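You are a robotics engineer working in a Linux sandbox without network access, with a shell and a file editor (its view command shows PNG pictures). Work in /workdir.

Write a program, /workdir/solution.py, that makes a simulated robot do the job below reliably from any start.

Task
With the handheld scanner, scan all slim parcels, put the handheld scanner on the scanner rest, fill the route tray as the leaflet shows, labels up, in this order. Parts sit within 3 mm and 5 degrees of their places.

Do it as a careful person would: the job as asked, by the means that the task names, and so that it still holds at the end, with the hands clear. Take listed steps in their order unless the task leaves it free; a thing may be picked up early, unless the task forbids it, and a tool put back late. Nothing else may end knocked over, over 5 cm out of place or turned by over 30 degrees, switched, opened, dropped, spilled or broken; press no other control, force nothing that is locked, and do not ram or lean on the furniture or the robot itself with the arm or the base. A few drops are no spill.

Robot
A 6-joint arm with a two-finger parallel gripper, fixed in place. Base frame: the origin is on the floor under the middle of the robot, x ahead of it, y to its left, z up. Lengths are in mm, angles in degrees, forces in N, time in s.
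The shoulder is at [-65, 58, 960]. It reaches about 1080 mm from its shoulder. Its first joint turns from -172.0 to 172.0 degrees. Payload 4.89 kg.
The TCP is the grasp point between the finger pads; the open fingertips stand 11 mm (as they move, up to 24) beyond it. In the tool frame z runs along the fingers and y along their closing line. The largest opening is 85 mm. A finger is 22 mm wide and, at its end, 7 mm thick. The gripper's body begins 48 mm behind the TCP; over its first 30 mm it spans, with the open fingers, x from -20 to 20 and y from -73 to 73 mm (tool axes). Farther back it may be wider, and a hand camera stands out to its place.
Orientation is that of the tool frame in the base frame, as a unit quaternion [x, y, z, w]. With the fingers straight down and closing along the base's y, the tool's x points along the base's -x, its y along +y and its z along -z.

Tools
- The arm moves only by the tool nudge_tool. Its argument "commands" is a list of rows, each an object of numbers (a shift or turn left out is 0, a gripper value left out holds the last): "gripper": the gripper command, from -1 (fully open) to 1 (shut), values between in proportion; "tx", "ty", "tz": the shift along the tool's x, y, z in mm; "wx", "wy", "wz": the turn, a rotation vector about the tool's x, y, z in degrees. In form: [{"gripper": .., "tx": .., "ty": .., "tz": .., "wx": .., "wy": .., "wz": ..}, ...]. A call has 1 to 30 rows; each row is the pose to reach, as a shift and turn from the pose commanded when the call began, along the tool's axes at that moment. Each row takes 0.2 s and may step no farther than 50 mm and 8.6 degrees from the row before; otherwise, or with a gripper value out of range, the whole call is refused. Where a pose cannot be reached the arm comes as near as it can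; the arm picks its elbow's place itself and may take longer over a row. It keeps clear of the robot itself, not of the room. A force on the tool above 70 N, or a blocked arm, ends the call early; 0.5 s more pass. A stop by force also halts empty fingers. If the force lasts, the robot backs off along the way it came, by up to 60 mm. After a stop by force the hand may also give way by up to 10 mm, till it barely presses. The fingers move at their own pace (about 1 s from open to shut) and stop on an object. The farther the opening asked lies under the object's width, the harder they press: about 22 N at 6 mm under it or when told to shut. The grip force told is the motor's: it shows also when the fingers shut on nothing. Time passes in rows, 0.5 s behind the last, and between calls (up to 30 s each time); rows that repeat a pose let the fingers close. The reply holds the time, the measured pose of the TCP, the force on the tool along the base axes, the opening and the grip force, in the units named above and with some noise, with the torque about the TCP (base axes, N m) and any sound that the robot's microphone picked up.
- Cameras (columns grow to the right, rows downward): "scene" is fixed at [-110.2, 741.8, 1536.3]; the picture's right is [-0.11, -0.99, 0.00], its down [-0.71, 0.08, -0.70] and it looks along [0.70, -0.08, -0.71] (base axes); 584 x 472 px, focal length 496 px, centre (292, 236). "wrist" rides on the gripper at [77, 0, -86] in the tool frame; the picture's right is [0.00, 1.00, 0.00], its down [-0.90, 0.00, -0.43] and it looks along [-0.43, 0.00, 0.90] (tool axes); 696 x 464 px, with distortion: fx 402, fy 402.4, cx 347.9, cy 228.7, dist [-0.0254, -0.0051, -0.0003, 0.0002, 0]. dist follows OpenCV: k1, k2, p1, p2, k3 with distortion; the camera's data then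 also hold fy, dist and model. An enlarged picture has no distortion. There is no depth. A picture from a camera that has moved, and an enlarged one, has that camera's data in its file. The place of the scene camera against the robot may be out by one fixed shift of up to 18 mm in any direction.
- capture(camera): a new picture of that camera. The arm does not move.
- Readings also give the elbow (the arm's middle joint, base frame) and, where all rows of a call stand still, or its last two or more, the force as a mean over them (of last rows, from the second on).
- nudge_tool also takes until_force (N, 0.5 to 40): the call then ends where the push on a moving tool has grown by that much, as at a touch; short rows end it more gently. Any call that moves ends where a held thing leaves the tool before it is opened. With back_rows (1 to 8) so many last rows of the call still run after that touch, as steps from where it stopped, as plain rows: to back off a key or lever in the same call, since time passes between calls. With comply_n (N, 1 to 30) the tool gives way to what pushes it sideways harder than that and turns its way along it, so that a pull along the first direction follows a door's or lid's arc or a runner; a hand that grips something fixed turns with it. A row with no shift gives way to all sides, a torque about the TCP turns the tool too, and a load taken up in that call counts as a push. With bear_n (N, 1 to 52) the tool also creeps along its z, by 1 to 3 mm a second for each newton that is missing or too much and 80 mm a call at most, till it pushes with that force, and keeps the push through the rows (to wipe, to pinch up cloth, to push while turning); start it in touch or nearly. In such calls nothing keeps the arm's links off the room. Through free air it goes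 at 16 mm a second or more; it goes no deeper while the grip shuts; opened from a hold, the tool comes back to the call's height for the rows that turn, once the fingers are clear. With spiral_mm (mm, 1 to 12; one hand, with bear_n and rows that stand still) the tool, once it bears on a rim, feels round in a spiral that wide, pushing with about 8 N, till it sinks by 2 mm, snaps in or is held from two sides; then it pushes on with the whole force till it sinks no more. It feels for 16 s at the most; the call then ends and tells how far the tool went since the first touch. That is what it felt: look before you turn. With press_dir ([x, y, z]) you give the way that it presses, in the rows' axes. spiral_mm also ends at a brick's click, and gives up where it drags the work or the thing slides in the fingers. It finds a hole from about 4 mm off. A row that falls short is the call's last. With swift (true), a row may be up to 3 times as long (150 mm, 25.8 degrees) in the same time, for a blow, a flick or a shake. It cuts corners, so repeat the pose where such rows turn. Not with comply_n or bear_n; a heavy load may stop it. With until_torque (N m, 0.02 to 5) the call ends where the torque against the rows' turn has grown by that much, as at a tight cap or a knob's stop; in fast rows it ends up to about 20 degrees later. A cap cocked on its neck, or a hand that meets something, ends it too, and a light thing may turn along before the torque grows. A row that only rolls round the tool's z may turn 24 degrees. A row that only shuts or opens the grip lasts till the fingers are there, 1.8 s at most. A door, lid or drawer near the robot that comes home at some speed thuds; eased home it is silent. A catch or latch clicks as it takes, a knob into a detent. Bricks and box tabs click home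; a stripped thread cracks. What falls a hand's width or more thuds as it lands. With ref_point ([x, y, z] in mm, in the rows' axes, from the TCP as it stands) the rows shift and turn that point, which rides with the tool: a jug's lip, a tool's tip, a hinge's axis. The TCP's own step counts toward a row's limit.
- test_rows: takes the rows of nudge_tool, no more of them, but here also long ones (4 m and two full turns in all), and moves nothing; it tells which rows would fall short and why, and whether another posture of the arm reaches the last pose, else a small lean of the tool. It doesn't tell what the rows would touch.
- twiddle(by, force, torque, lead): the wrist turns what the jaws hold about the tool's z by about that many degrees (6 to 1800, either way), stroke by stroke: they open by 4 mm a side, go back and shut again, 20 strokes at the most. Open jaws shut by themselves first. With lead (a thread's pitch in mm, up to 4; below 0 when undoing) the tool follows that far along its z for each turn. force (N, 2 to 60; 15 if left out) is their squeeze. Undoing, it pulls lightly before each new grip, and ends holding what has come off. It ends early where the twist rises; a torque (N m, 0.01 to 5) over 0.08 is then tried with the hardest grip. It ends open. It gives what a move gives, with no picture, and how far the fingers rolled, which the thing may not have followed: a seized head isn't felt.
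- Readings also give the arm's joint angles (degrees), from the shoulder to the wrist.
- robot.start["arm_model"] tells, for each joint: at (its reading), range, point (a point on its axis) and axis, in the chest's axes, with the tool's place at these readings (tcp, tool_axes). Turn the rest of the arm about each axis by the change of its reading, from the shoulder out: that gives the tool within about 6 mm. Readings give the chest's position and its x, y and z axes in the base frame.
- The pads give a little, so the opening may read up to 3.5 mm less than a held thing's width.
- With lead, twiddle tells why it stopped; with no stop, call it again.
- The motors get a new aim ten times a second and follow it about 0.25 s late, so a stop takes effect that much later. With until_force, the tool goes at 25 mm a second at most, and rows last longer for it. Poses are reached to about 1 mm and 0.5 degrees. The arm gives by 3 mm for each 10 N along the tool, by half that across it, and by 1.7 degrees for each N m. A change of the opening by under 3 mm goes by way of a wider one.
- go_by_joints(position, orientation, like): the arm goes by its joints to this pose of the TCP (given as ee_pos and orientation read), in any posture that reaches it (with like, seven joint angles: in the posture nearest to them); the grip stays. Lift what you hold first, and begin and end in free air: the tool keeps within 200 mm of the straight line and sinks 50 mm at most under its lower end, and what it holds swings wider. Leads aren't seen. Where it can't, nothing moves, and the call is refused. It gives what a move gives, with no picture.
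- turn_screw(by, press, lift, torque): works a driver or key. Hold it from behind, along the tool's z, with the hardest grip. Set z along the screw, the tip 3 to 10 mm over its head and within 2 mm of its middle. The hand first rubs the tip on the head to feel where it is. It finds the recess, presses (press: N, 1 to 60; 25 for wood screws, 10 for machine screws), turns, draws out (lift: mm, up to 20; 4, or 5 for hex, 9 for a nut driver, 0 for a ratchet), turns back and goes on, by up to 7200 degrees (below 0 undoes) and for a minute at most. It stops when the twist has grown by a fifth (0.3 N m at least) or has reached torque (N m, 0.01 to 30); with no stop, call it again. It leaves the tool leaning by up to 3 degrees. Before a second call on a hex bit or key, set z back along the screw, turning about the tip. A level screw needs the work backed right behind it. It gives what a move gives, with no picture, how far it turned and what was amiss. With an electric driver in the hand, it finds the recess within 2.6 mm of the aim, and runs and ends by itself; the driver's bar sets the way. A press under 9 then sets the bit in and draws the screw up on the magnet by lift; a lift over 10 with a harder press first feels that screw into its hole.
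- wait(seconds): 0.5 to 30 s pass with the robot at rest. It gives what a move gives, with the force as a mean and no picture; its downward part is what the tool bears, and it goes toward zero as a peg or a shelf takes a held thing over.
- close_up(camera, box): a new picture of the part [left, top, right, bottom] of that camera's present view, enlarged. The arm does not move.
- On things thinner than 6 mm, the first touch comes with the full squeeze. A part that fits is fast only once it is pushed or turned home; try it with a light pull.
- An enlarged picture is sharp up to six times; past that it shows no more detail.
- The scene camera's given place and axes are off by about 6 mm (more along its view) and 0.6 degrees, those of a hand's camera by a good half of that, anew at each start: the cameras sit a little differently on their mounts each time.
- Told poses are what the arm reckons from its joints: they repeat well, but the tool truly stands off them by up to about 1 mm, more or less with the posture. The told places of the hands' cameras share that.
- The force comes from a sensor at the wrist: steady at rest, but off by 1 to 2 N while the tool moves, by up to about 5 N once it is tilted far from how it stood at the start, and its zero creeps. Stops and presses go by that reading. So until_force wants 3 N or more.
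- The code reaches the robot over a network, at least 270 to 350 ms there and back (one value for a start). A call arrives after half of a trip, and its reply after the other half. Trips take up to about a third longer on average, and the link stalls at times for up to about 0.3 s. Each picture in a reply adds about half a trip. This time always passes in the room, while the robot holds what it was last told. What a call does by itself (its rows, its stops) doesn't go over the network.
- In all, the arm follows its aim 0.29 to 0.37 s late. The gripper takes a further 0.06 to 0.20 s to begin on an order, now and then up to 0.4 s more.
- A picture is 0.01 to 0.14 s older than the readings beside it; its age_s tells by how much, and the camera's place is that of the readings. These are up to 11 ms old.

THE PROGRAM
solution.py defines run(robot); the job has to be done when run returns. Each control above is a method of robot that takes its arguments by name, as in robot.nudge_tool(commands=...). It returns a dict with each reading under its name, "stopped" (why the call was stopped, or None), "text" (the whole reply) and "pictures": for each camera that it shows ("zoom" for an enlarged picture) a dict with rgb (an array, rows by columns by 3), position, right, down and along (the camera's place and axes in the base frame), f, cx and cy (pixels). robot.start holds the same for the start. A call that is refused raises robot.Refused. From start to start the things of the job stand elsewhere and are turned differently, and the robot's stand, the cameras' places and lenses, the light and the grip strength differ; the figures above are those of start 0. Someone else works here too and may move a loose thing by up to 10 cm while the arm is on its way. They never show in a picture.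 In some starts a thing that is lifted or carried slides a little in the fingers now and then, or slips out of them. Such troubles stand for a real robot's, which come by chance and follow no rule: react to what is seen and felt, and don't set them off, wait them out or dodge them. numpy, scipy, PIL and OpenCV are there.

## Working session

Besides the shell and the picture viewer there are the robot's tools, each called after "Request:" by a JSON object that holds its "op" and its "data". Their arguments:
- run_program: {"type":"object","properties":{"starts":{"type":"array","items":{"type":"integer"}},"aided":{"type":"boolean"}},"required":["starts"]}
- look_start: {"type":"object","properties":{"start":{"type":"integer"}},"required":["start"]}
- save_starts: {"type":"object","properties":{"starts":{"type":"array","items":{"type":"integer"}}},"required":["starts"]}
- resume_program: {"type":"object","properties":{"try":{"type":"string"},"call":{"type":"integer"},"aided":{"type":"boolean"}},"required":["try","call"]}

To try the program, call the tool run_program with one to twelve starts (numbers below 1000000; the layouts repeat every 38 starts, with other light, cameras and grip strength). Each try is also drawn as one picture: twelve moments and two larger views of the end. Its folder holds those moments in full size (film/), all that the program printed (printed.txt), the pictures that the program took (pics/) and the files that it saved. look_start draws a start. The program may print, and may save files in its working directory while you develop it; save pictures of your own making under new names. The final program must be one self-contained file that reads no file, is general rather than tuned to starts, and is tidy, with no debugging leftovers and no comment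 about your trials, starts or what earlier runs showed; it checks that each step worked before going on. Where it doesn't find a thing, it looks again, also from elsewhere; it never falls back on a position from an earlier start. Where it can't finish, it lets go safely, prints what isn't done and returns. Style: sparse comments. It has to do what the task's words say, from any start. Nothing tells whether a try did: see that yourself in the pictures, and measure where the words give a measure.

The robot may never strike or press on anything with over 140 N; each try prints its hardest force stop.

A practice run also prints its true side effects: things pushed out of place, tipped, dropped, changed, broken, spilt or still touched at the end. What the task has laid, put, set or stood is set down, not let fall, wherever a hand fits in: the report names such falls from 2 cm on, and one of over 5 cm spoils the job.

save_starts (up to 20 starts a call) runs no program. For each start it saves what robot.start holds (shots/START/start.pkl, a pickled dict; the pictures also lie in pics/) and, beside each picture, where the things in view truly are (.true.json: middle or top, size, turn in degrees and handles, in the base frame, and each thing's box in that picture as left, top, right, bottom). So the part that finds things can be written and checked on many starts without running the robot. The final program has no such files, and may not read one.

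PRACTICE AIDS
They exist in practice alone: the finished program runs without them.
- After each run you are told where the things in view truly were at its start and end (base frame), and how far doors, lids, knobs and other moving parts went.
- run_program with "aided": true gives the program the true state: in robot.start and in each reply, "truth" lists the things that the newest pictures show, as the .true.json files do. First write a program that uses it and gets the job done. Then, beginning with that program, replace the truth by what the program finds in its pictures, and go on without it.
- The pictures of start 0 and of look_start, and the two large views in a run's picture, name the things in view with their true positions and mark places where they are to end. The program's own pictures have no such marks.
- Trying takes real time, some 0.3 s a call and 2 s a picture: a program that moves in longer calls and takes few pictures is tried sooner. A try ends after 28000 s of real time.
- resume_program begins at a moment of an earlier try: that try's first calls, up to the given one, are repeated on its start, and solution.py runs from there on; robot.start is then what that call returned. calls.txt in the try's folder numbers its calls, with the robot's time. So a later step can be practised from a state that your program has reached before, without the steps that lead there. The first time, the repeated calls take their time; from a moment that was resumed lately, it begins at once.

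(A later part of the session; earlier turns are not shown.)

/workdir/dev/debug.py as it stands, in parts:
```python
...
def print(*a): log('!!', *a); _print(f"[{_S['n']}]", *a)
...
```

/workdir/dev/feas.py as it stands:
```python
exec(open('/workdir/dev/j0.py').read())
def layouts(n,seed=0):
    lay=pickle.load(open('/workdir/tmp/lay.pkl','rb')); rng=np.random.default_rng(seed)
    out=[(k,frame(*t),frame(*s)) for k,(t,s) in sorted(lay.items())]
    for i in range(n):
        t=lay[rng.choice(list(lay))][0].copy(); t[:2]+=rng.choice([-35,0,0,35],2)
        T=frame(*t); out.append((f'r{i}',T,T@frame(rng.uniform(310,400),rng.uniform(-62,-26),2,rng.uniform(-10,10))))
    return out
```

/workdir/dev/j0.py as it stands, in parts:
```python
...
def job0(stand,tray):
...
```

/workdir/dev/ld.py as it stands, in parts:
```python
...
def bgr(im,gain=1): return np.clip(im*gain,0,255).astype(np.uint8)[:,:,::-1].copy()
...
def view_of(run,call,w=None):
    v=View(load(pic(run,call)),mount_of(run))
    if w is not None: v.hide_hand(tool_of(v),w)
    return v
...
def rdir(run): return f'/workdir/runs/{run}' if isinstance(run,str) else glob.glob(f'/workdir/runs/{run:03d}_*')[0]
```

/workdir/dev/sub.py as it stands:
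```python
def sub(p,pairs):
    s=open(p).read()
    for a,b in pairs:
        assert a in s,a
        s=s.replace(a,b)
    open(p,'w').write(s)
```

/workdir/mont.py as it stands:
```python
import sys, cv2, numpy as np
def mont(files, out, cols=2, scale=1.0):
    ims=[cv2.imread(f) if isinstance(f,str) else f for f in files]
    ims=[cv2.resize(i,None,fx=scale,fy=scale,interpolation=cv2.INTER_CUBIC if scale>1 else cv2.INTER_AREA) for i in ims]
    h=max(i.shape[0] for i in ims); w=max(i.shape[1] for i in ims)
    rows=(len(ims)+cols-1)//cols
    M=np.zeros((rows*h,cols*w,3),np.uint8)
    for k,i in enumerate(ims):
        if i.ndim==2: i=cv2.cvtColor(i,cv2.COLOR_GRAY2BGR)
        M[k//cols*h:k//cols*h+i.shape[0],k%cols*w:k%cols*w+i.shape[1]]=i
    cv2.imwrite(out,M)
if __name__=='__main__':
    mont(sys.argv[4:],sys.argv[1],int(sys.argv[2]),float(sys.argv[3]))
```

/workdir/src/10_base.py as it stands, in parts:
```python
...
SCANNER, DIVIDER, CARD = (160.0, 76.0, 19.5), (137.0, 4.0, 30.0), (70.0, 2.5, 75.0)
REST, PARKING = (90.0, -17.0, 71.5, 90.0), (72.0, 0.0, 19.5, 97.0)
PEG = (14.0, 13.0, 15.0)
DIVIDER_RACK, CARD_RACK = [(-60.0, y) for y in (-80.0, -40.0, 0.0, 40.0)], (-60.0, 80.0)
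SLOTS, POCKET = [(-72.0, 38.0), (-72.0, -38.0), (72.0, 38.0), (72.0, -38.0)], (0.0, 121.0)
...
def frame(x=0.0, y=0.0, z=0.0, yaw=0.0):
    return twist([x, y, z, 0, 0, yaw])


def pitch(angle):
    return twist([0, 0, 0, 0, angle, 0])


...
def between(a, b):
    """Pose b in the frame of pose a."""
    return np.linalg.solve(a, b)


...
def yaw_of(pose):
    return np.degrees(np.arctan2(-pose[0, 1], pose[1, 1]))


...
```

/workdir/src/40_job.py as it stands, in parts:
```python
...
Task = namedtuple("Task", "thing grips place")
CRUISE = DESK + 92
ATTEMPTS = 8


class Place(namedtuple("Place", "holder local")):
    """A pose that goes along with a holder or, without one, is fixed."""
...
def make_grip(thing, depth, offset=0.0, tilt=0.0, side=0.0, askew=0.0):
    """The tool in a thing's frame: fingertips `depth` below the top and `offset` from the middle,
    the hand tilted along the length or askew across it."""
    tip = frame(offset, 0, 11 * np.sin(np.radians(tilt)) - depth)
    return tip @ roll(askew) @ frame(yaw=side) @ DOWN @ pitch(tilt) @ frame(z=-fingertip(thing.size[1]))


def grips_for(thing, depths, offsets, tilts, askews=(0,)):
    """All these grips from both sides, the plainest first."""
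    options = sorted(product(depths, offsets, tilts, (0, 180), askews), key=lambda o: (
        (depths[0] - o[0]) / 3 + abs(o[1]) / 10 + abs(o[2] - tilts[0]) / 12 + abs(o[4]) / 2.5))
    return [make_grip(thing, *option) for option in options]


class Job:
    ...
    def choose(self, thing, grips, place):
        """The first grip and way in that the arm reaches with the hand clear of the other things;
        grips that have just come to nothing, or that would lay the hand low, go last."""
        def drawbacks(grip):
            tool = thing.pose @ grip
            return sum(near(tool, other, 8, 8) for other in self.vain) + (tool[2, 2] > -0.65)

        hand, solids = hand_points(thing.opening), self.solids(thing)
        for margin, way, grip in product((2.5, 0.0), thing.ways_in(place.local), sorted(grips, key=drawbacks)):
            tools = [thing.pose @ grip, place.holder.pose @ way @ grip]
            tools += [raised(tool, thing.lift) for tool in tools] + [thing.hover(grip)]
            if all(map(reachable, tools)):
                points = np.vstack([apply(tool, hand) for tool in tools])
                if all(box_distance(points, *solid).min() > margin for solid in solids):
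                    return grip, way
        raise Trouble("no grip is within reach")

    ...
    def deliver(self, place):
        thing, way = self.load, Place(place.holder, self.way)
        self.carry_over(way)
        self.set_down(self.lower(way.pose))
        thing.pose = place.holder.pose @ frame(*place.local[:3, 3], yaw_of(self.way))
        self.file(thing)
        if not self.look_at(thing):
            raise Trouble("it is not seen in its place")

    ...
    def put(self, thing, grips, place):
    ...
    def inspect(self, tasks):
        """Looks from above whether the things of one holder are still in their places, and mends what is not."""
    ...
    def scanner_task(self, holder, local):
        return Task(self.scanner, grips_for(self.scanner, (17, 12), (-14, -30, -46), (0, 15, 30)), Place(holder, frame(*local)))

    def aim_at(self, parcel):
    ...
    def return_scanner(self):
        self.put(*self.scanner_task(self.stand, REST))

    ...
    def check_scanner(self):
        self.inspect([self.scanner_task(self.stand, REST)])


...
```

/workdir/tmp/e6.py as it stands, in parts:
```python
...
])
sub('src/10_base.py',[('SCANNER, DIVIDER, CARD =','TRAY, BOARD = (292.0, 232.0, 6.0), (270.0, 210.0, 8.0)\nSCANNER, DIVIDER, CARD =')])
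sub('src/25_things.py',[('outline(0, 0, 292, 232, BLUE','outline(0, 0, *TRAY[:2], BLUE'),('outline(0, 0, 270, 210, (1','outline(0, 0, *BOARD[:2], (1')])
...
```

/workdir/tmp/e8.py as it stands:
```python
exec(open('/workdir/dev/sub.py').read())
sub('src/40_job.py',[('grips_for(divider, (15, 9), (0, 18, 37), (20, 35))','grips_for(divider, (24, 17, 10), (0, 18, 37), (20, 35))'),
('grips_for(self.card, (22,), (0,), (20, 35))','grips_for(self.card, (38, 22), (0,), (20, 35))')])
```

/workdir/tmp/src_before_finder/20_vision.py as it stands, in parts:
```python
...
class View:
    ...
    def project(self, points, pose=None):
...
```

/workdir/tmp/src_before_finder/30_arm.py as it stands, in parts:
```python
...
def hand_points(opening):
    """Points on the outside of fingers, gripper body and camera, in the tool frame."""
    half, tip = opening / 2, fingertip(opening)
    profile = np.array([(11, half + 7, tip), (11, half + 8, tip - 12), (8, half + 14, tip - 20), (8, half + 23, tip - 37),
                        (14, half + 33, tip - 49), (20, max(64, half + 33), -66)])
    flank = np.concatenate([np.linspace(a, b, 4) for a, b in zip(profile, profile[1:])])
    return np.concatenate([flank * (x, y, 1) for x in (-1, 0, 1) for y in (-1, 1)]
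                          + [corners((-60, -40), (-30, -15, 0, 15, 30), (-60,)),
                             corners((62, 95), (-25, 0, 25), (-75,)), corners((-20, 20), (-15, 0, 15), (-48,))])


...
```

```bash
cd /workdir && for s in 45 48 50 52; do grep -E "DROP scanner" runs/039_start$s/log.txt | sed 's/  */ /g'; done; cat > tmp/c.py <<'E'
exec(open('/workdir/dev/ld.py').read())
ims=[]
for s,c,mid in ((45,119,(719,451,766)),(48,234,(738,476,783)),(50,186,(713,468,782)),(52,50,(807,310,781))):
    run=f'039_start{s}'
    caps=[int(l.split()[0]) for l in open(rdir(run)+'/calls.txt') if 'capture' in l]
    c=min(k for k in caps if k>=c-1)
    v=view_of(run,c); u=v.project(np.array(mid,float)).astype(int); im=np.pad(bgr(v.rgb),((150,150),(150,150),(0,0)))
    ims.append(cv2.resize(im[u[1]+10:u[1]+290,u[0]+10:u[0]+290],None,fx=1.4,fy=1.4))
cv2.imwrite('tmp/m.png',np.hstack(ims))
E
python3 tmp/c.py; ./lg 039_start45 105 121 | cut -c1-150;  ./lg 039_start52 46 72 | cut -c1-150
```

```text
 DROP scanner row 7/17 at [252.24 -40.16 114.28] up [ 0. -0. 1.]
 DROP scanner row 10/21 at [ -5.79 -12.61 124.74] up [-0.19 -0. 0.98]
 DROP scanner row 4/21 at [ 16.85 -26.75 111.59] up [-0.07 0. 1. ]
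 DROP scanner row 3/17 at [ 30.85 -17.74 114.39] up [-0.06 -0.01 1. ]
 DROP scanner row 3/21 at [ 55.1 -30.38 109.22] up [-0.05 -0.01 1. ]
 DROP scanner row 7/21 at [ 21.05 -71.94 118.79] up [-0.09 -0. 1. ]
 DROP scanner row 13/17 at [100.83 -4.7 105.49] up [ 0. -0. 1.]
 [105] feel step 5.0 left [-0.03 0.41 0.12] F=[-2.6 0.5 -1.8] w=85.2
 [106] track route tray ok d=[-0.16 0.76 0. 0. -0. -0.04] share=0.90 n=221 at [661.05 474.67 756. -48.7 ]
 [106] track scanner ok d=[-0.39 -0.01 0.31 0. 0. 0.08] share=1.00 n=74 at [708.13 420.12 775.97 48.55]
 [110] feel step 5.0 left [-0.11 0.3 -0.18] F=[-2.9 0.1 -2.4] w=85.2
 [111] track scanner ok d=[-0.07 -0.05 0. 0. 0. 0.06] share=1.00 n=62 at [708.12 420.04 775.97 48.61]
 [112] shut w=75.1 f=32.4
 [114] track scanner ok d=[-0.07 0.37 -0. -0. -0. -0.09] share=1.00 n=62 at [708.82 420.21 825.86 48.6 ]
 [115 t=267] STOP row 8: the held thing left the tool; the F=[-3.2 0.8 -1.3] at [691.6 437.9 867.2] w=0.0
!! scanner: the arm stopped short (row 8: the held thing left the tool; the commanded pose is now the measured one)
 [116] shut w=0.0 f=25.6
 [120] track scanner ok d=[-2.04 -2.06 2.82 0. 0. -1.27] share=1.00 n=118 at [718.54 451. 776.32 42.03]
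!! scanner: no grip is within reach
 [47] shut w=0.0 f=21.3
 [50] track scanner ok d=[-6.36 11.59 16.89 21.51 2.44 5.73] share=1.00 n=118 at [810.56 304.08 789.21 41.74]
 [50 t=122] choose: scanner grip [-14. 0. 2.41] z [ 0. 0. -1.] x -1.0 place [72. 0. 19.5 0. 0. 97. ]
 [53] feel step 5.0 left [0.3 0.49 0.64] F=[-0.5 0.7 0.5] w=84.8
 [54] track scanner ok d=[ 0.52 0.09 -1.17 0. -0. -0.28] share=1.00 n=118 at [810.45 305. 788.33 41.39]
 [58 t=144] STOP row 9: touch F=[-1.3 0.9 1.1] at [808.2 286.6 803.4] w=84.8
 [58] feel step 5.0 left [ 7.32 -8.08 13.17] F=[-1.3 0.9 1.1] w=84.8
!! scanner: the fingers did not get round it
 [61] track scanner ok d=[-0.45 -0.27 0.69 0. 0. 0.11] share=1.00 n=118 at [810.53 304.23 788.72 41.53]
 [61 t=149] choose: scanner grip [-14. -0. 2.41] z [-0. 0. -1.] x 1.0 place [72. 0. 19.5 0. 0. 97. ]
 [65] feel step 5.0 left [-0.54 0.42 0.11] F=[-0.8 0.9 0.4] w=84.8
 [66] track scanner ok d=[ 0.03 0.21 -0.53 0. -0. -0.09] share=0.71 n=104 at [810.23 304.61 788.42 41.42]
 [70 t=172] STOP row 10: touch F=[-1.7 0.7 0.3] at [808. 286.8 803.8] w=84.8
 [70] feel step 5.0 left [ 7.34 -7.49 13.48] F=[-1.7 0.7 0.3] w=84.8
!! scanner: the fingers did not get round it
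```

View /workdir/tmp/m.png

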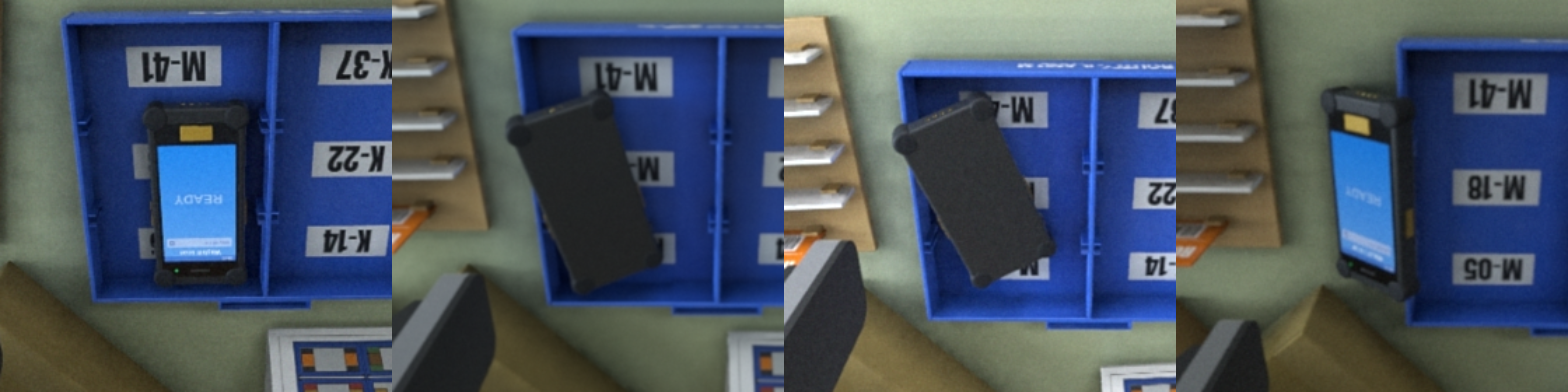

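```bash
cd /workdir && cp -r src tmp/src_before_parking && cat > tmp/e.py <<'E'
exec(open('/workdir/dev/sub.py').read())
sub('src/10_base.py',[
("REST, PARKING = (90.0, -17.0, 71.5, 90.0), (72.0, 0.0, 19.5, 97.0)\n","REST = (90.0, -17.0, 71.5, 90.0)\n"),
])
sub('src/30_arm.py',[
('''    flank = np.concatenate([np.linspace(a, b, 4) for a, b in zip(profile, profile[1:])])
    return np.concatenate([flank * (x, y, 1) for x in (-1, 0, 1) for y in (-1, 1)]
''','''    flank = np.concatenate([np.linspace(a, b, 5) for a, b in zip(profile, profile[1:])])
    return np.concatenate([flank * (x, y, 1) for x in np.linspace(-1, 1, 5) for y in (-1, 1)]
'''),
])
sub('src/40_job.py',[
("ATTEMPTS = 8\n","ATTEMPTS = 8\nPARKING = frame(-118, 0, 0, 180) @ pitch(15.8) @ frame(-78, 0, SCANNER[2])  # nose on the floor, tail on the middle wall\n"),
('''    """All these grips from both sides, the plainest first."""''','''    """All these grips from both sides, the plainest first, but for those in which a finger would miss."""'''),
("    return [make_grip(thing, *option) for option in options]\n",
 "    return [make_grip(thing, *o) for o in options if not o[4] or o[0] - thing.size[1] / 2 * np.tan(np.radians(abs(o[4]))) > 5]\n"),
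("product((2.5, 0.0), thing.ways_in","product((2.5, 0.0, -1.9), thing.ways_in"),
("        thing.pose = place.holder.pose @ frame(*place.local[:3, 3], yaw_of(self.way))\n",
 "        thing.pose = place.pose @ frame(yaw=yaw_of(between(place.local, self.way)))\n"),
('''        return Task(self.scanner, grips_for(self.scanner, (17, 12), (-14, -30, -46), (0, 15, 30)), Place(holder, frame(*local)))
''','''        grips = grips_for(self.scanner, (17, 12, 8), (-14, -30, -46), (0, 15, 30), (0, -8, 8, -16, 16))
        return Task(self.scanner, grips, Place(holder, local))
'''),
("self.put(*self.scanner_task(self.stand, REST))","self.put(*self.scanner_task(self.stand, frame(*REST)))"),
("self.inspect([self.scanner_task(self.stand, REST)])","self.inspect([self.scanner_task(self.stand, frame(*REST))])"),
])
E
python3 tmp/e.py; cat > tmp/c.py <<'E'
exec(open('/workdir/dev/feas.py').read())
from collections import Counter
C=Counter(); t0=time.time()
for k,T,S in layouts(40):
    j=job0(S,T); j.vain=[]
    def ch(th,g,pl,name):
        try: gr,w=j.choose(th,g,pl); C[name,[i for i,q in enumerate(g) if q is gr][0]]+=1
        except Trouble: C[name,'none']+=1
    t=j.scanner_task(j.tray,PARKING); ch(*t,'park')
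    del j.stand.parts[j.scanner]; j.scanner.pose=T@PARKING
    ch(j.scanner,[make_grip(j.scanner, 17, 18.5, 35, 180)],t.place,'key')
    ch(*j.scanner_task(j.stand,frame(*REST)),'rest')
    for d,slot in zip(j.dividers,SLOTS):
        ch(d,grips_for(d, (15, 9), (0, -27, 27, -37, 37), (20, 35)),Place(j.tray, frame(*slot, DIVIDER[2])),d.name); j.scanner.pose=S@frame(*REST); d.pose=T@frame(*slot,30)
    ch(j.card,grips_for(j.card, (38, 22), (0,), (20, 35)),Place(j.tray, frame(*POCKET, 80)),'card')
print(sorted(C.items(),key=str),time.time()-t0)
g=make_grip(j.scanner, 17, 18.5, 35, 180); print(PARKING[:3,3],(PARKING@g)[:3])
E
python3 tmp/c.py
```

```text
[(('card', 'none'), 3), (('card', 0), 39), (('card', 1), 15), (('card', 3), 2), (('divider 1', 29), 59), (('divider 2', 0), 59), (('divider 3', 0), 57), (('divider 3', 1), 2), (('divider 4', 17), 59), (('key', 0), 59), (('park', 0), 57), (('park', 3), 2), (('rest', 0), 57), (('rest', 3), 2)] 8.360979318618774
[-48.26  -0.    40.  ] [[ -0.94   0.    -0.33 -58.41]
 [  0.     1.     0.    -0.  ]
 [  0.33   0.    -0.94  38.28]]
```

```bash
cd /workdir && wc -l src/*.py && cat build.sh
```

```text
  113 src/10_base.py
  276 src/20_vision.py
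  369 src/25_things.py
  116 src/30_arm.py
  479 src/40_job.py
 1353 total
#!/bin/sh
cd /workdir; cat src/*.py > solution.py
[ "$1" = dev ] && cat dev/debug.py >> solution.py
[ -n "$2" ] && cat "$2" >> solution.py
python3 -m py_compile solution.py && rm -rf __pycache__; wc -l solution.py
```

```bash
cd /workdir && cat src/10_base.py src/20_vision.py
```

```text
"""Scan the slim parcels, put the scanner back and fill the route tray as the leaflet shows."""
from collections import namedtuple
from contextlib import suppress
from functools import partial
from itertools import product

import cv2
import numpy as np
from scipy.ndimage import gaussian_filter1d
from scipy.optimize import least_squares
from scipy.spatial.transform import Rotation

# Millimetres and degrees. A part's frame lies in the middle of its top face with x along its length.
# The frames of tray and stand lie in the middle of their floors, x to the right and y to the back.
DESK = 750.0
TRAY_FLOOR, TRAY_DEPTH = DESK + 6, 30.0
BOARD_TOP = DESK + 8
TRAY, BOARD = (292.0, 232.0, 6.0), (270.0, 210.0, 8.0)
SCANNER, DIVIDER, CARD = (160.0, 76.0, 19.5), (137.0, 4.0, 30.0), (70.0, 2.5, 75.0)
REST = (90.0, -17.0, 71.5, 90.0)
PEG = (14.0, 13.0, 15.0)
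DIVIDER_RACK, CARD_RACK = [(-60.0, y) for y in (-80.0, -40.0, 0.0, 40.0)], (-60.0, 80.0)
SLOTS, POCKET = [(-72.0, 38.0), (-72.0, -38.0), (72.0, 38.0), (72.0, -38.0)], (0.0, 121.0)
POCKET_DEPTH = 25.0
FULL_OPENING = 85.0

Kind = namedtuple("Kind", "size cell body tape")
PARCELS = {  # in the leaflet's order
    "K-37": Kind((122, 53, 62), (-72, -76), (64, 91, 65), (95, 71, 42)),
    "K-22": Kind((120, 52, 52), (-72, 0), (153, 154, 155), (138, 112, 58)),
    "K-14": Kind((124, 54, 58), (-72, 76), (118, 95, 63), (83, 60, 37)),
    "M-41": Kind((120, 53, 60), (72, -76), (43, 43, 47), (162, 97, 22)),
    "M-18": Kind((124, 52, 56), (72, 0), (115, 52, 45), (135, 108, 56)),
    "M-05": Kind((121, 54, 54), (72, 76), (145, 123, 46), (77, 58, 39)),
}
PAPER, BLUE, GREEN, WOOD = (178, 183, 195), (35, 62, 155), (125, 135, 105), (135, 105, 62)
SCREEN, YELLOW, BLACK, ORANGE = (65, 145, 230), (195, 160, 65), (25, 27, 32), (200, 85, 30)


class Trouble(Exception):
    """A step did not go as it should and may be tried again."""


class Failure(Exception):
    """The job cannot go on."""


def twist(v):
    """A shift and a rotation vector as a 4x4 pose."""
    pose = np.eye(4)
    pose[:3, :3] = Rotation.from_rotvec(v[3:], degrees=True).as_matrix()
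    pose[:3, 3] = v[:3]
    return pose


def untwist(pose):
    return np.r_[pose[:3, 3], Rotation.from_matrix(pose[:3, :3]).as_rotvec(degrees=True)]


def frame(x=0.0, y=0.0, z=0.0, yaw=0.0):
    return twist([x, y, z, 0, 0, yaw])


def pitch(angle):
    return twist([0, 0, 0, 0, angle, 0])


def roll(angle):
    return twist([0, 0, 0, angle, 0, 0])


def between(a, b):
    """Pose b in the frame of pose a."""
    return np.linalg.solve(a, b)


def blend(a, b, share):
    return a @ twist(untwist(between(a, b)) * share)


def apply(pose, points):
    return np.asarray(points, float) @ pose[:3, :3].T + pose[:3, 3]


def raised(pose, height):
    return frame(z=height) @ pose


def yaw_of(pose):
    return np.degrees(np.arctan2(-pose[0, 1], pose[1, 1]))


def near(a, b, distance, angle):
    v = untwist(between(a, b))
    return np.linalg.norm(v[:3]) <= distance and np.linalg.norm(v[3:]) <= angle


def corners(xs, ys, zs):
    return np.array(list(product(xs, ys, zs)), float)


def box_distance(points, pose, size):
    """Signed distance from a box that hangs below a pose."""
    local = apply(np.linalg.inv(pose), points) + (0, 0, size[2] / 2)
    excess = np.abs(local) - np.divide(size, 2)
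    return np.linalg.norm(np.maximum(excess, 0), axis=-1) + np.minimum(excess.max(-1), 0)


def fingertip(opening):
    """How far the fingertips stand beyond the TCP."""
    return np.sqrt(57.15 ** 2 - (opening / 2 - 5.5) ** 2) - 32.6


# ---------------------------------------------------------------- seeing

Edges = namedtuple("Edges", "points normals tangents contrast glossy")
Fit = namedtuple("Fit", "pose share count score")
FLAT, UPRIGHT, GRIPPED, FREE = [0, 1, 5], [0, 1, 2, 5], [0, 1, 2, 4, 5], [0, 1, 2, 3, 4, 5]  # axes that a fit may move
WIDE = (10.0, 5.0, 3.0, 1.5)  # how far edges are looked for, round by round, from a rough start


class View:
    """A picture and its camera. `mount` corrects the camera's told pose."""

    def __init__(self, picture, mount=np.eye(4)):
        self.rgb = np.asarray(picture["rgb"], np.float32)
        axes = np.column_stack([picture["right"], picture["down"], picture["along"]])
        self.told = np.eye(4)
        self.told[:3, :3] = Rotation.from_matrix(axes).as_matrix()
        self.told[:3, 3] = picture["position"]
        self.pose = self.told @ mount
        self.focal = np.array([picture["f"], picture.get("fy", picture["f"])], float)
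        self.centre = np.array([picture["cx"], picture["cy"]], float) - 0.5
        self.distortion = np.asarray(picture.get("dist", np.zeros(5)), float)
        self.clear = np.zeros(self.rgb.shape[:2], np.uint8)
        self.clear[2:-2, 2:-2] = 1

    def project(self, points, pose=None):
        pose = self.pose if pose is None else pose
        local = (points - pose[:3, 3]) @ pose[:3, :3]
        depth = np.maximum(local[..., 2], 1.0)
        x, y = local[..., 0] / depth, local[..., 1] / depth
        k1, k2, p1, p2, k3 = self.distortion
        r2 = np.minimum(x * x + y * y, 2.0)
        k = 1 + r2 * (k1 + r2 * (k2 + r2 * k3))
        bent = np.stack([x * k + 2 * p1 * x * y + p2 * (r2 + 2 * x * x),
                         y * k + 2 * p2 * x * y + p1 * (r2 + 2 * y * y)], -1)
        return np.clip(bent * self.focal + self.centre, -9999, 9999)

    def hide(self, points):
        """Marks what lies behind the convex hull of the points as not seen."""
        cv2.fillConvexPoly(self.clear, cv2.convexHull(self.project(points).round().astype(np.int32)), 0)

    def hide_hand(self, tool, opening):
        tip, half = fingertip(opening), opening / 2
        for side in (-1, 1):
            self.hide(apply(tool, corners((-13, 13), (side * (half - 1), side * (half + 10)), (tip - 40, tip + 2))))
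            self.hide(apply(tool, corners((-16, 16), (side * (half + 5), side * (half + 15)), (tip - 45, tip - 8))))
            self.hide(apply(tool, corners((-21, 21), (side * (half - 1), side * (half + 32)), (-55, tip - 37))))

    def sample(self, points, blur=0.0):
        """Colours at a 2-d array of points, and whether each is seen."""
        uv = self.project(points).astype(np.float32)
        rgb = cv2.GaussianBlur(self.rgb, (0, 0), blur) if blur > 0.4 else self.rgb
        return (cv2.remap(rgb, uv, None, cv2.INTER_CUBIC, borderMode=cv2.BORDER_REPLICATE),
                cv2.remap(self.clear, uv, None, cv2.INTER_NEAREST) > 0)

    def flat(self, pose, half_x, half_y, step):
        """The picture laid on the xy plane of a pose: columns along x, rows along y."""
        x, y = np.meshgrid(np.arange(-half_x, half_x + step / 2, step), np.arange(-half_y, half_y + step / 2, step))
        pixels = step * self.focal[0] / np.linalg.norm(pose[:3, 3] - self.pose[:3, 3])
        return self.sample(apply(pose, np.stack([x, y, 0 * x], -1)), 0.4 * pixels)


def tone(rgb):
    return np.log(np.maximum(rgb, 0) + 25.0).astype(np.float32)


def woodiness(rgb):
    shade = tone(rgb)
    return np.clip(shade[..., :1] - shade[..., 1:2], 0.0, 0.12)


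def blueness(rgb):
    shade = tone(rgb)
    return shade[..., 2:] - shade[..., :1]


def whiteness(rgb):
    return tone(rgb).min(-1, keepdims=True)


def orangeness(rgb):
    shade = tone(rgb)
    return np.clip(shade[..., :1] - shade[..., 1:2], 0.2, 0.6)


def paint(patches, step):
    """Draws (x, y, width, height, colour) patches; the first one sets the size."""
    half = [int(side / 2 / step) for side in patches[0][2:4]]
    x, y = np.meshgrid(*((np.arange((2 * n + 1) * 4) - (4 * n + 1.5)) * step / 4 for n in half))
    canvas = np.zeros(x.shape + (3,), np.float32) + np.float32(patches[0][4])
    for cx, cy, width, height, colour in patches[1:]:
        canvas[(abs(x - cx) <= width / 2) & (abs(y - cy) <= height / 2)] = colour
    return cv2.resize(canvas, None, fx=0.25, fy=0.25, interpolation=cv2.INTER_AREA)


def likeness(view, pose, patches, feature):
    """The correlation between a flat pattern and what the picture shows at a pose."""
    pattern = paint(patches, 2.0)
    rgb, seen = view.flat(pose, pattern.shape[1] - 1, pattern.shape[0] - 1, 2.0)
    if seen.sum() < 30:
        return 0.0
    a, b = (values - values.mean(0) for values in (feature(rgb)[seen], feature(pattern)[seen]))
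    return np.sum(a * b) / (np.linalg.norm(a) * np.linalg.norm(b) + 1e-6)


def search(view, around, radius, turns, patches, step, feature=tone):
    """The best few matches of a flat pattern near a pose, as (score, pose)."""
    pattern = feature(paint(patches, step))
    rows, columns, reach = pattern.shape[0] // 2, pattern.shape[1] // 2, round(radius / step)
    matches = []
    for turn in turns:
        pose = around @ frame(yaw=turn)
        rgb, seen = view.flat(pose, (columns + reach) * step, (rows + reach) * step, step)
        if seen.sum() < rows * columns:
            continue
        weight = cv2.GaussianBlur(seen.astype(np.float32), (0, 0), 4)[..., None] + 1e-3
        nearby = cv2.GaussianBlur(rgb * seen[..., None], (0, 0), 4) + 1e-3 * rgb[seen].mean(0)
        rgb[~seen] = (nearby / weight)[~seen]
        scores = np.nan_to_num(cv2.matchTemplate(feature(rgb), pattern, cv2.TM_CCOEFF_NORMED))
        scores[cv2.blur(seen.astype(np.float32), pattern.shape[1::-1])[rows:-rows, columns:-columns] < 0.55] = 0
        peaks = (scores == cv2.dilate(scores, np.ones((9, 9)))) & (scores > 0.25)
        matches += [(scores[row, column], pose, (column - reach) * step, (row - reach) * step)
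                    for row, column in zip(*np.nonzero(peaks))]
    best = []
    for score, pose, x, y in sorted(matches, key=lambda match: -match[0])[:150]:
        pose = pose @ frame(x, y)
        if len(best) < 6 and not any(near(pose, other, 25, 40) for _, other in best):
            best.append((score, pose))
    return best


def lettering(code):
    """A code in bold letters as the scanner shows it."""
    cells = []
    for letter in code:
        canvas = np.zeros((140, 140), np.uint8)
        cv2.putText(canvas, letter, (20, 110), cv2.FONT_HERSHEY_SIMPLEX, 3.5, 255, 14)
        x, y, width, height = cv2.boundingRect(canvas)
        glyph = canvas[y:y + height, x:x + width]
        if letter == "-":
            glyph = np.pad(glyph, ((3 * height, 3 * height // 2), (0, 0)))
        if letter == "1":
            glyph = np.pad(glyph, ((0, 0), (0, width // 2)))
            glyph[-14:] = 255
        ink, left, right = {"-": (12, 2, 1), "M": (32, 3, 3)}.get(letter, (30, 3, 0) if letter.isalpha() else (22, 2, 1))
        cells.append(np.pad(cv2.resize(glyph, (ink, 32), interpolation=cv2.INTER_AREA), ((3, 3), (left, right))))
    return np.float32(np.hstack(cells))


def read_code(band, codes):
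    """Which of the codes stands in a picture of white text on blue, or None."""
    text = cv2.GaussianBlur(band[..., 0], (0, 0), 1.5)

    def score(code):
        letters = cv2.GaussianBlur(lettering(code), (0, 0), 2.0)
        return max(cv2.matchTemplate(text, cv2.resize(letters, None, fx=size, fy=size), cv2.TM_CCOEFF_NORMED).max()
                   for size in (0.94, 0.97, 1.0, 1.03, 1.06))

    best = max(codes, key=score)
    return best if score(best) > 0.78 else None


def line(start, end, normal, inner, outer, spacing=3.0, glossy=False):
    """Sample points on an edge whose colour goes from inner to outer along the normal; glare may reverse a glossy one."""
    start, end = np.asarray(start, float), np.asarray(end, float)
    length = np.linalg.norm(end - start)
    count = max(3, int(length / spacing))
    contrast = np.subtract(inner, outer)
    common = (np.asarray(normal, float), (end - start) / length, contrast / np.linalg.norm(contrast), [glossy])
    return Edges(np.linspace(start, end, count), *(np.tile(field, (count, 1)) for field in common))


def join(parts):
    return Edges(*(np.concatenate(field) for field in zip(*parts)))


def outline(x, y, width, height, inner, outer, top=0.0, bottom=None, eye=None, spacing=3.0):
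    """A rectangle's edges. With an eye it is the top of a box: the edges that face the eye are taken at its bottom, if any."""
    parts = []
    for nx, ny in ((1, 0), (-1, 0), (0, 1), (0, -1)):
        middle = np.array([x + nx * width / 2, y + ny * height / 2, top])
        if eye is not None and (eye - middle) @ (nx, ny, 0) > (2 if bottom is None else 0):
            if bottom is None:
                continue
            middle[2] = bottom
        half = (height if nx else width) / 2
        along = np.array([ny, nx, 0]) * (half - min(2.5, half * 0.6))
        parts.append(line(middle - along, middle + along, (nx, ny, 0), inner, outer, spacing))
    return join(parts)


def silhouette(size, eye, inner, outer):
    """The edges of a box, hung below its frame, at which it ends as seen from an eye."""
    half = np.divide(size, 2)
    middle, parts = np.array([0, 0, -half[2]]), []
    for axis, a, b in product(range(3), (-1, 1), (-1, 1)):
        along, one, other = np.roll(np.eye(3), -axis, 0) * [[1], [a], [b]]
        centre = middle + half * (one + other)
        if ((eye - centre) @ one > 0) != ((eye - centre) @ other > 0):
            reach = along * half[axis] * 0.9
            parts.append(line(centre - reach, centre + reach, (one + other) / np.sqrt(2), inner, outer, glossy=True))
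    return join(parts)


def find_edges(view, pose, edges, reach):
    """Looks for each edge point within reach (mm): (seen, found, pixels, normals in the picture)."""
    points, normals = apply(pose, edges.points), edges.normals @ pose[:3, :3].T
    pixels = view.project(points)
    along = view.project(points + edges.tangents @ pose[:3, :3].T) - pixels
    across = np.stack([along[:, 1], -along[:, 0]], 1)
    across /= np.linalg.norm(across, axis=1, keepdims=True) + 1e-9
    scale = np.abs(((view.project(points + normals) - pixels) * across).sum(1))
    step = 0.33 / np.maximum(scale, 0.05)
    count = int(np.clip(reach / np.median(step), 4, 150)) + 5
    offsets = np.arange(-count, count + 1) * step[:, None]
    rgb, seen = view.sample(points[:, None] + offsets[..., None] * normals[:, None])
    profile = np.einsum("ijk,ik->ij", rgb, edges.contrast)
    slope = -gaussian_filter1d(profile, 2.5, axis=1, order=1) * seen
    slope, offsets = np.where(edges.glossy, np.abs(slope), slope)[:, 4:-4], offsets[:, 4:-4]
    peaks = (slope[:, 1:-1] >= slope[:, :-2]) & (slope[:, 1:-1] > slope[:, 2:])
    nearness = 1 - 0.5 * np.linspace(-1, 1, peaks.shape[1]) ** 2
    best = np.argmax(slope[:, 1:-1] * peaks * nearness, 1) + 1
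    rows = np.arange(len(best))
    before, peak, after = (slope[rows, best + k] for k in (-1, 0, 1))
    shift = offsets[rows, best] + step * 0.5 * (before - after) / np.minimum(before - 2 * peak + after, -1e-6)
    seen = seen[:, count - 4:count + 5].all(1) & (scale > 0.15)
    found = seen & peaks[rows, best - 1] & (peak > 0.8)
    return seen, found, view.project(points + shift[:, None] * normals), across


def fit(views, pose, model, free=FLAT, reaches=(6.0, 3.0, 1.5)):
    """Moves a pose until the edges of model(eye) lie on those of the pictures."""
    first = pose
    for reach in reaches:
        models = [model(between(pose, view.pose)[:3, 3]) for view in views]
        sightings = [find_edges(view, pose, edges, reach) for view, edges in zip(views, models)]
        seen, found, pixels, across = map(np.concatenate, zip(*sightings))
        if found.sum() < 12:
            return Fit(pose, 0.0, 0, -np.inf)

        def moved(values, start=pose):
            v = np.zeros(6)
            v[free] = values
            return start @ twist(v)

        def misses(values):
            shown = np.concatenate([view.project(apply(moved(values), edges.points)) for view, edges in zip(views, models)])
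            return np.r_[((shown - pixels) * across)[found].sum(1), 0.05 * values]

        result = least_squares(misses, np.zeros(len(free)), loss="cauchy", f_scale=reach / 4, x_scale=1.0)
        pose = moved(result.x)
    per_mm = views[0].focal[0] / np.linalg.norm(pose[:3, 3] - views[0].pose[:3, 3])
    normals = join(models).normals
    matched = normals[found][np.abs(result.fun[:found.sum()]) < max(1.0, 0.55 * per_mm)]
    shares = np.square(matched).sum(0) / np.maximum(np.square(normals[seen]).sum(0), 3)
    share = min(shares[axis] for axis in (0, 1) if axis in free)
    return Fit(pose, share * near(first, pose, 3 * reaches[0], 30), len(matched), 2 * len(matched) - seen.sum())


def calibrate(views, poses, start, edges):
    """The camera's true seat on the hand and the target's pose, from views of one level target."""
    values = np.zeros(9)
    for reach in (3.0, 1.5):
        sightings = [find_edges(view, pose, edges, reach) for view, pose in zip(views, poses)]

        def misses(v):
            points, mount = apply(start @ frame(v[6], v[7], 0, v[8]), edges.points), twist(v[:6])
            return np.concatenate([((view.project(points[found], view.told @ mount) - pixels[found]) * across[found]).sum(1)
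                                   for view, (_, found, pixels, across) in zip(views, sightings)] + [0.3 * v[3:6]])

        values = least_squares(misses, values, loss="soft_l1", f_scale=reach / 4).x
        poses = [start @ frame(values[6], values[7], 0, values[8])] * len(views)
        for view in views:
            view.pose = view.told @ twist(values[:6])
    return twist(values[:6]), poses[0]
```

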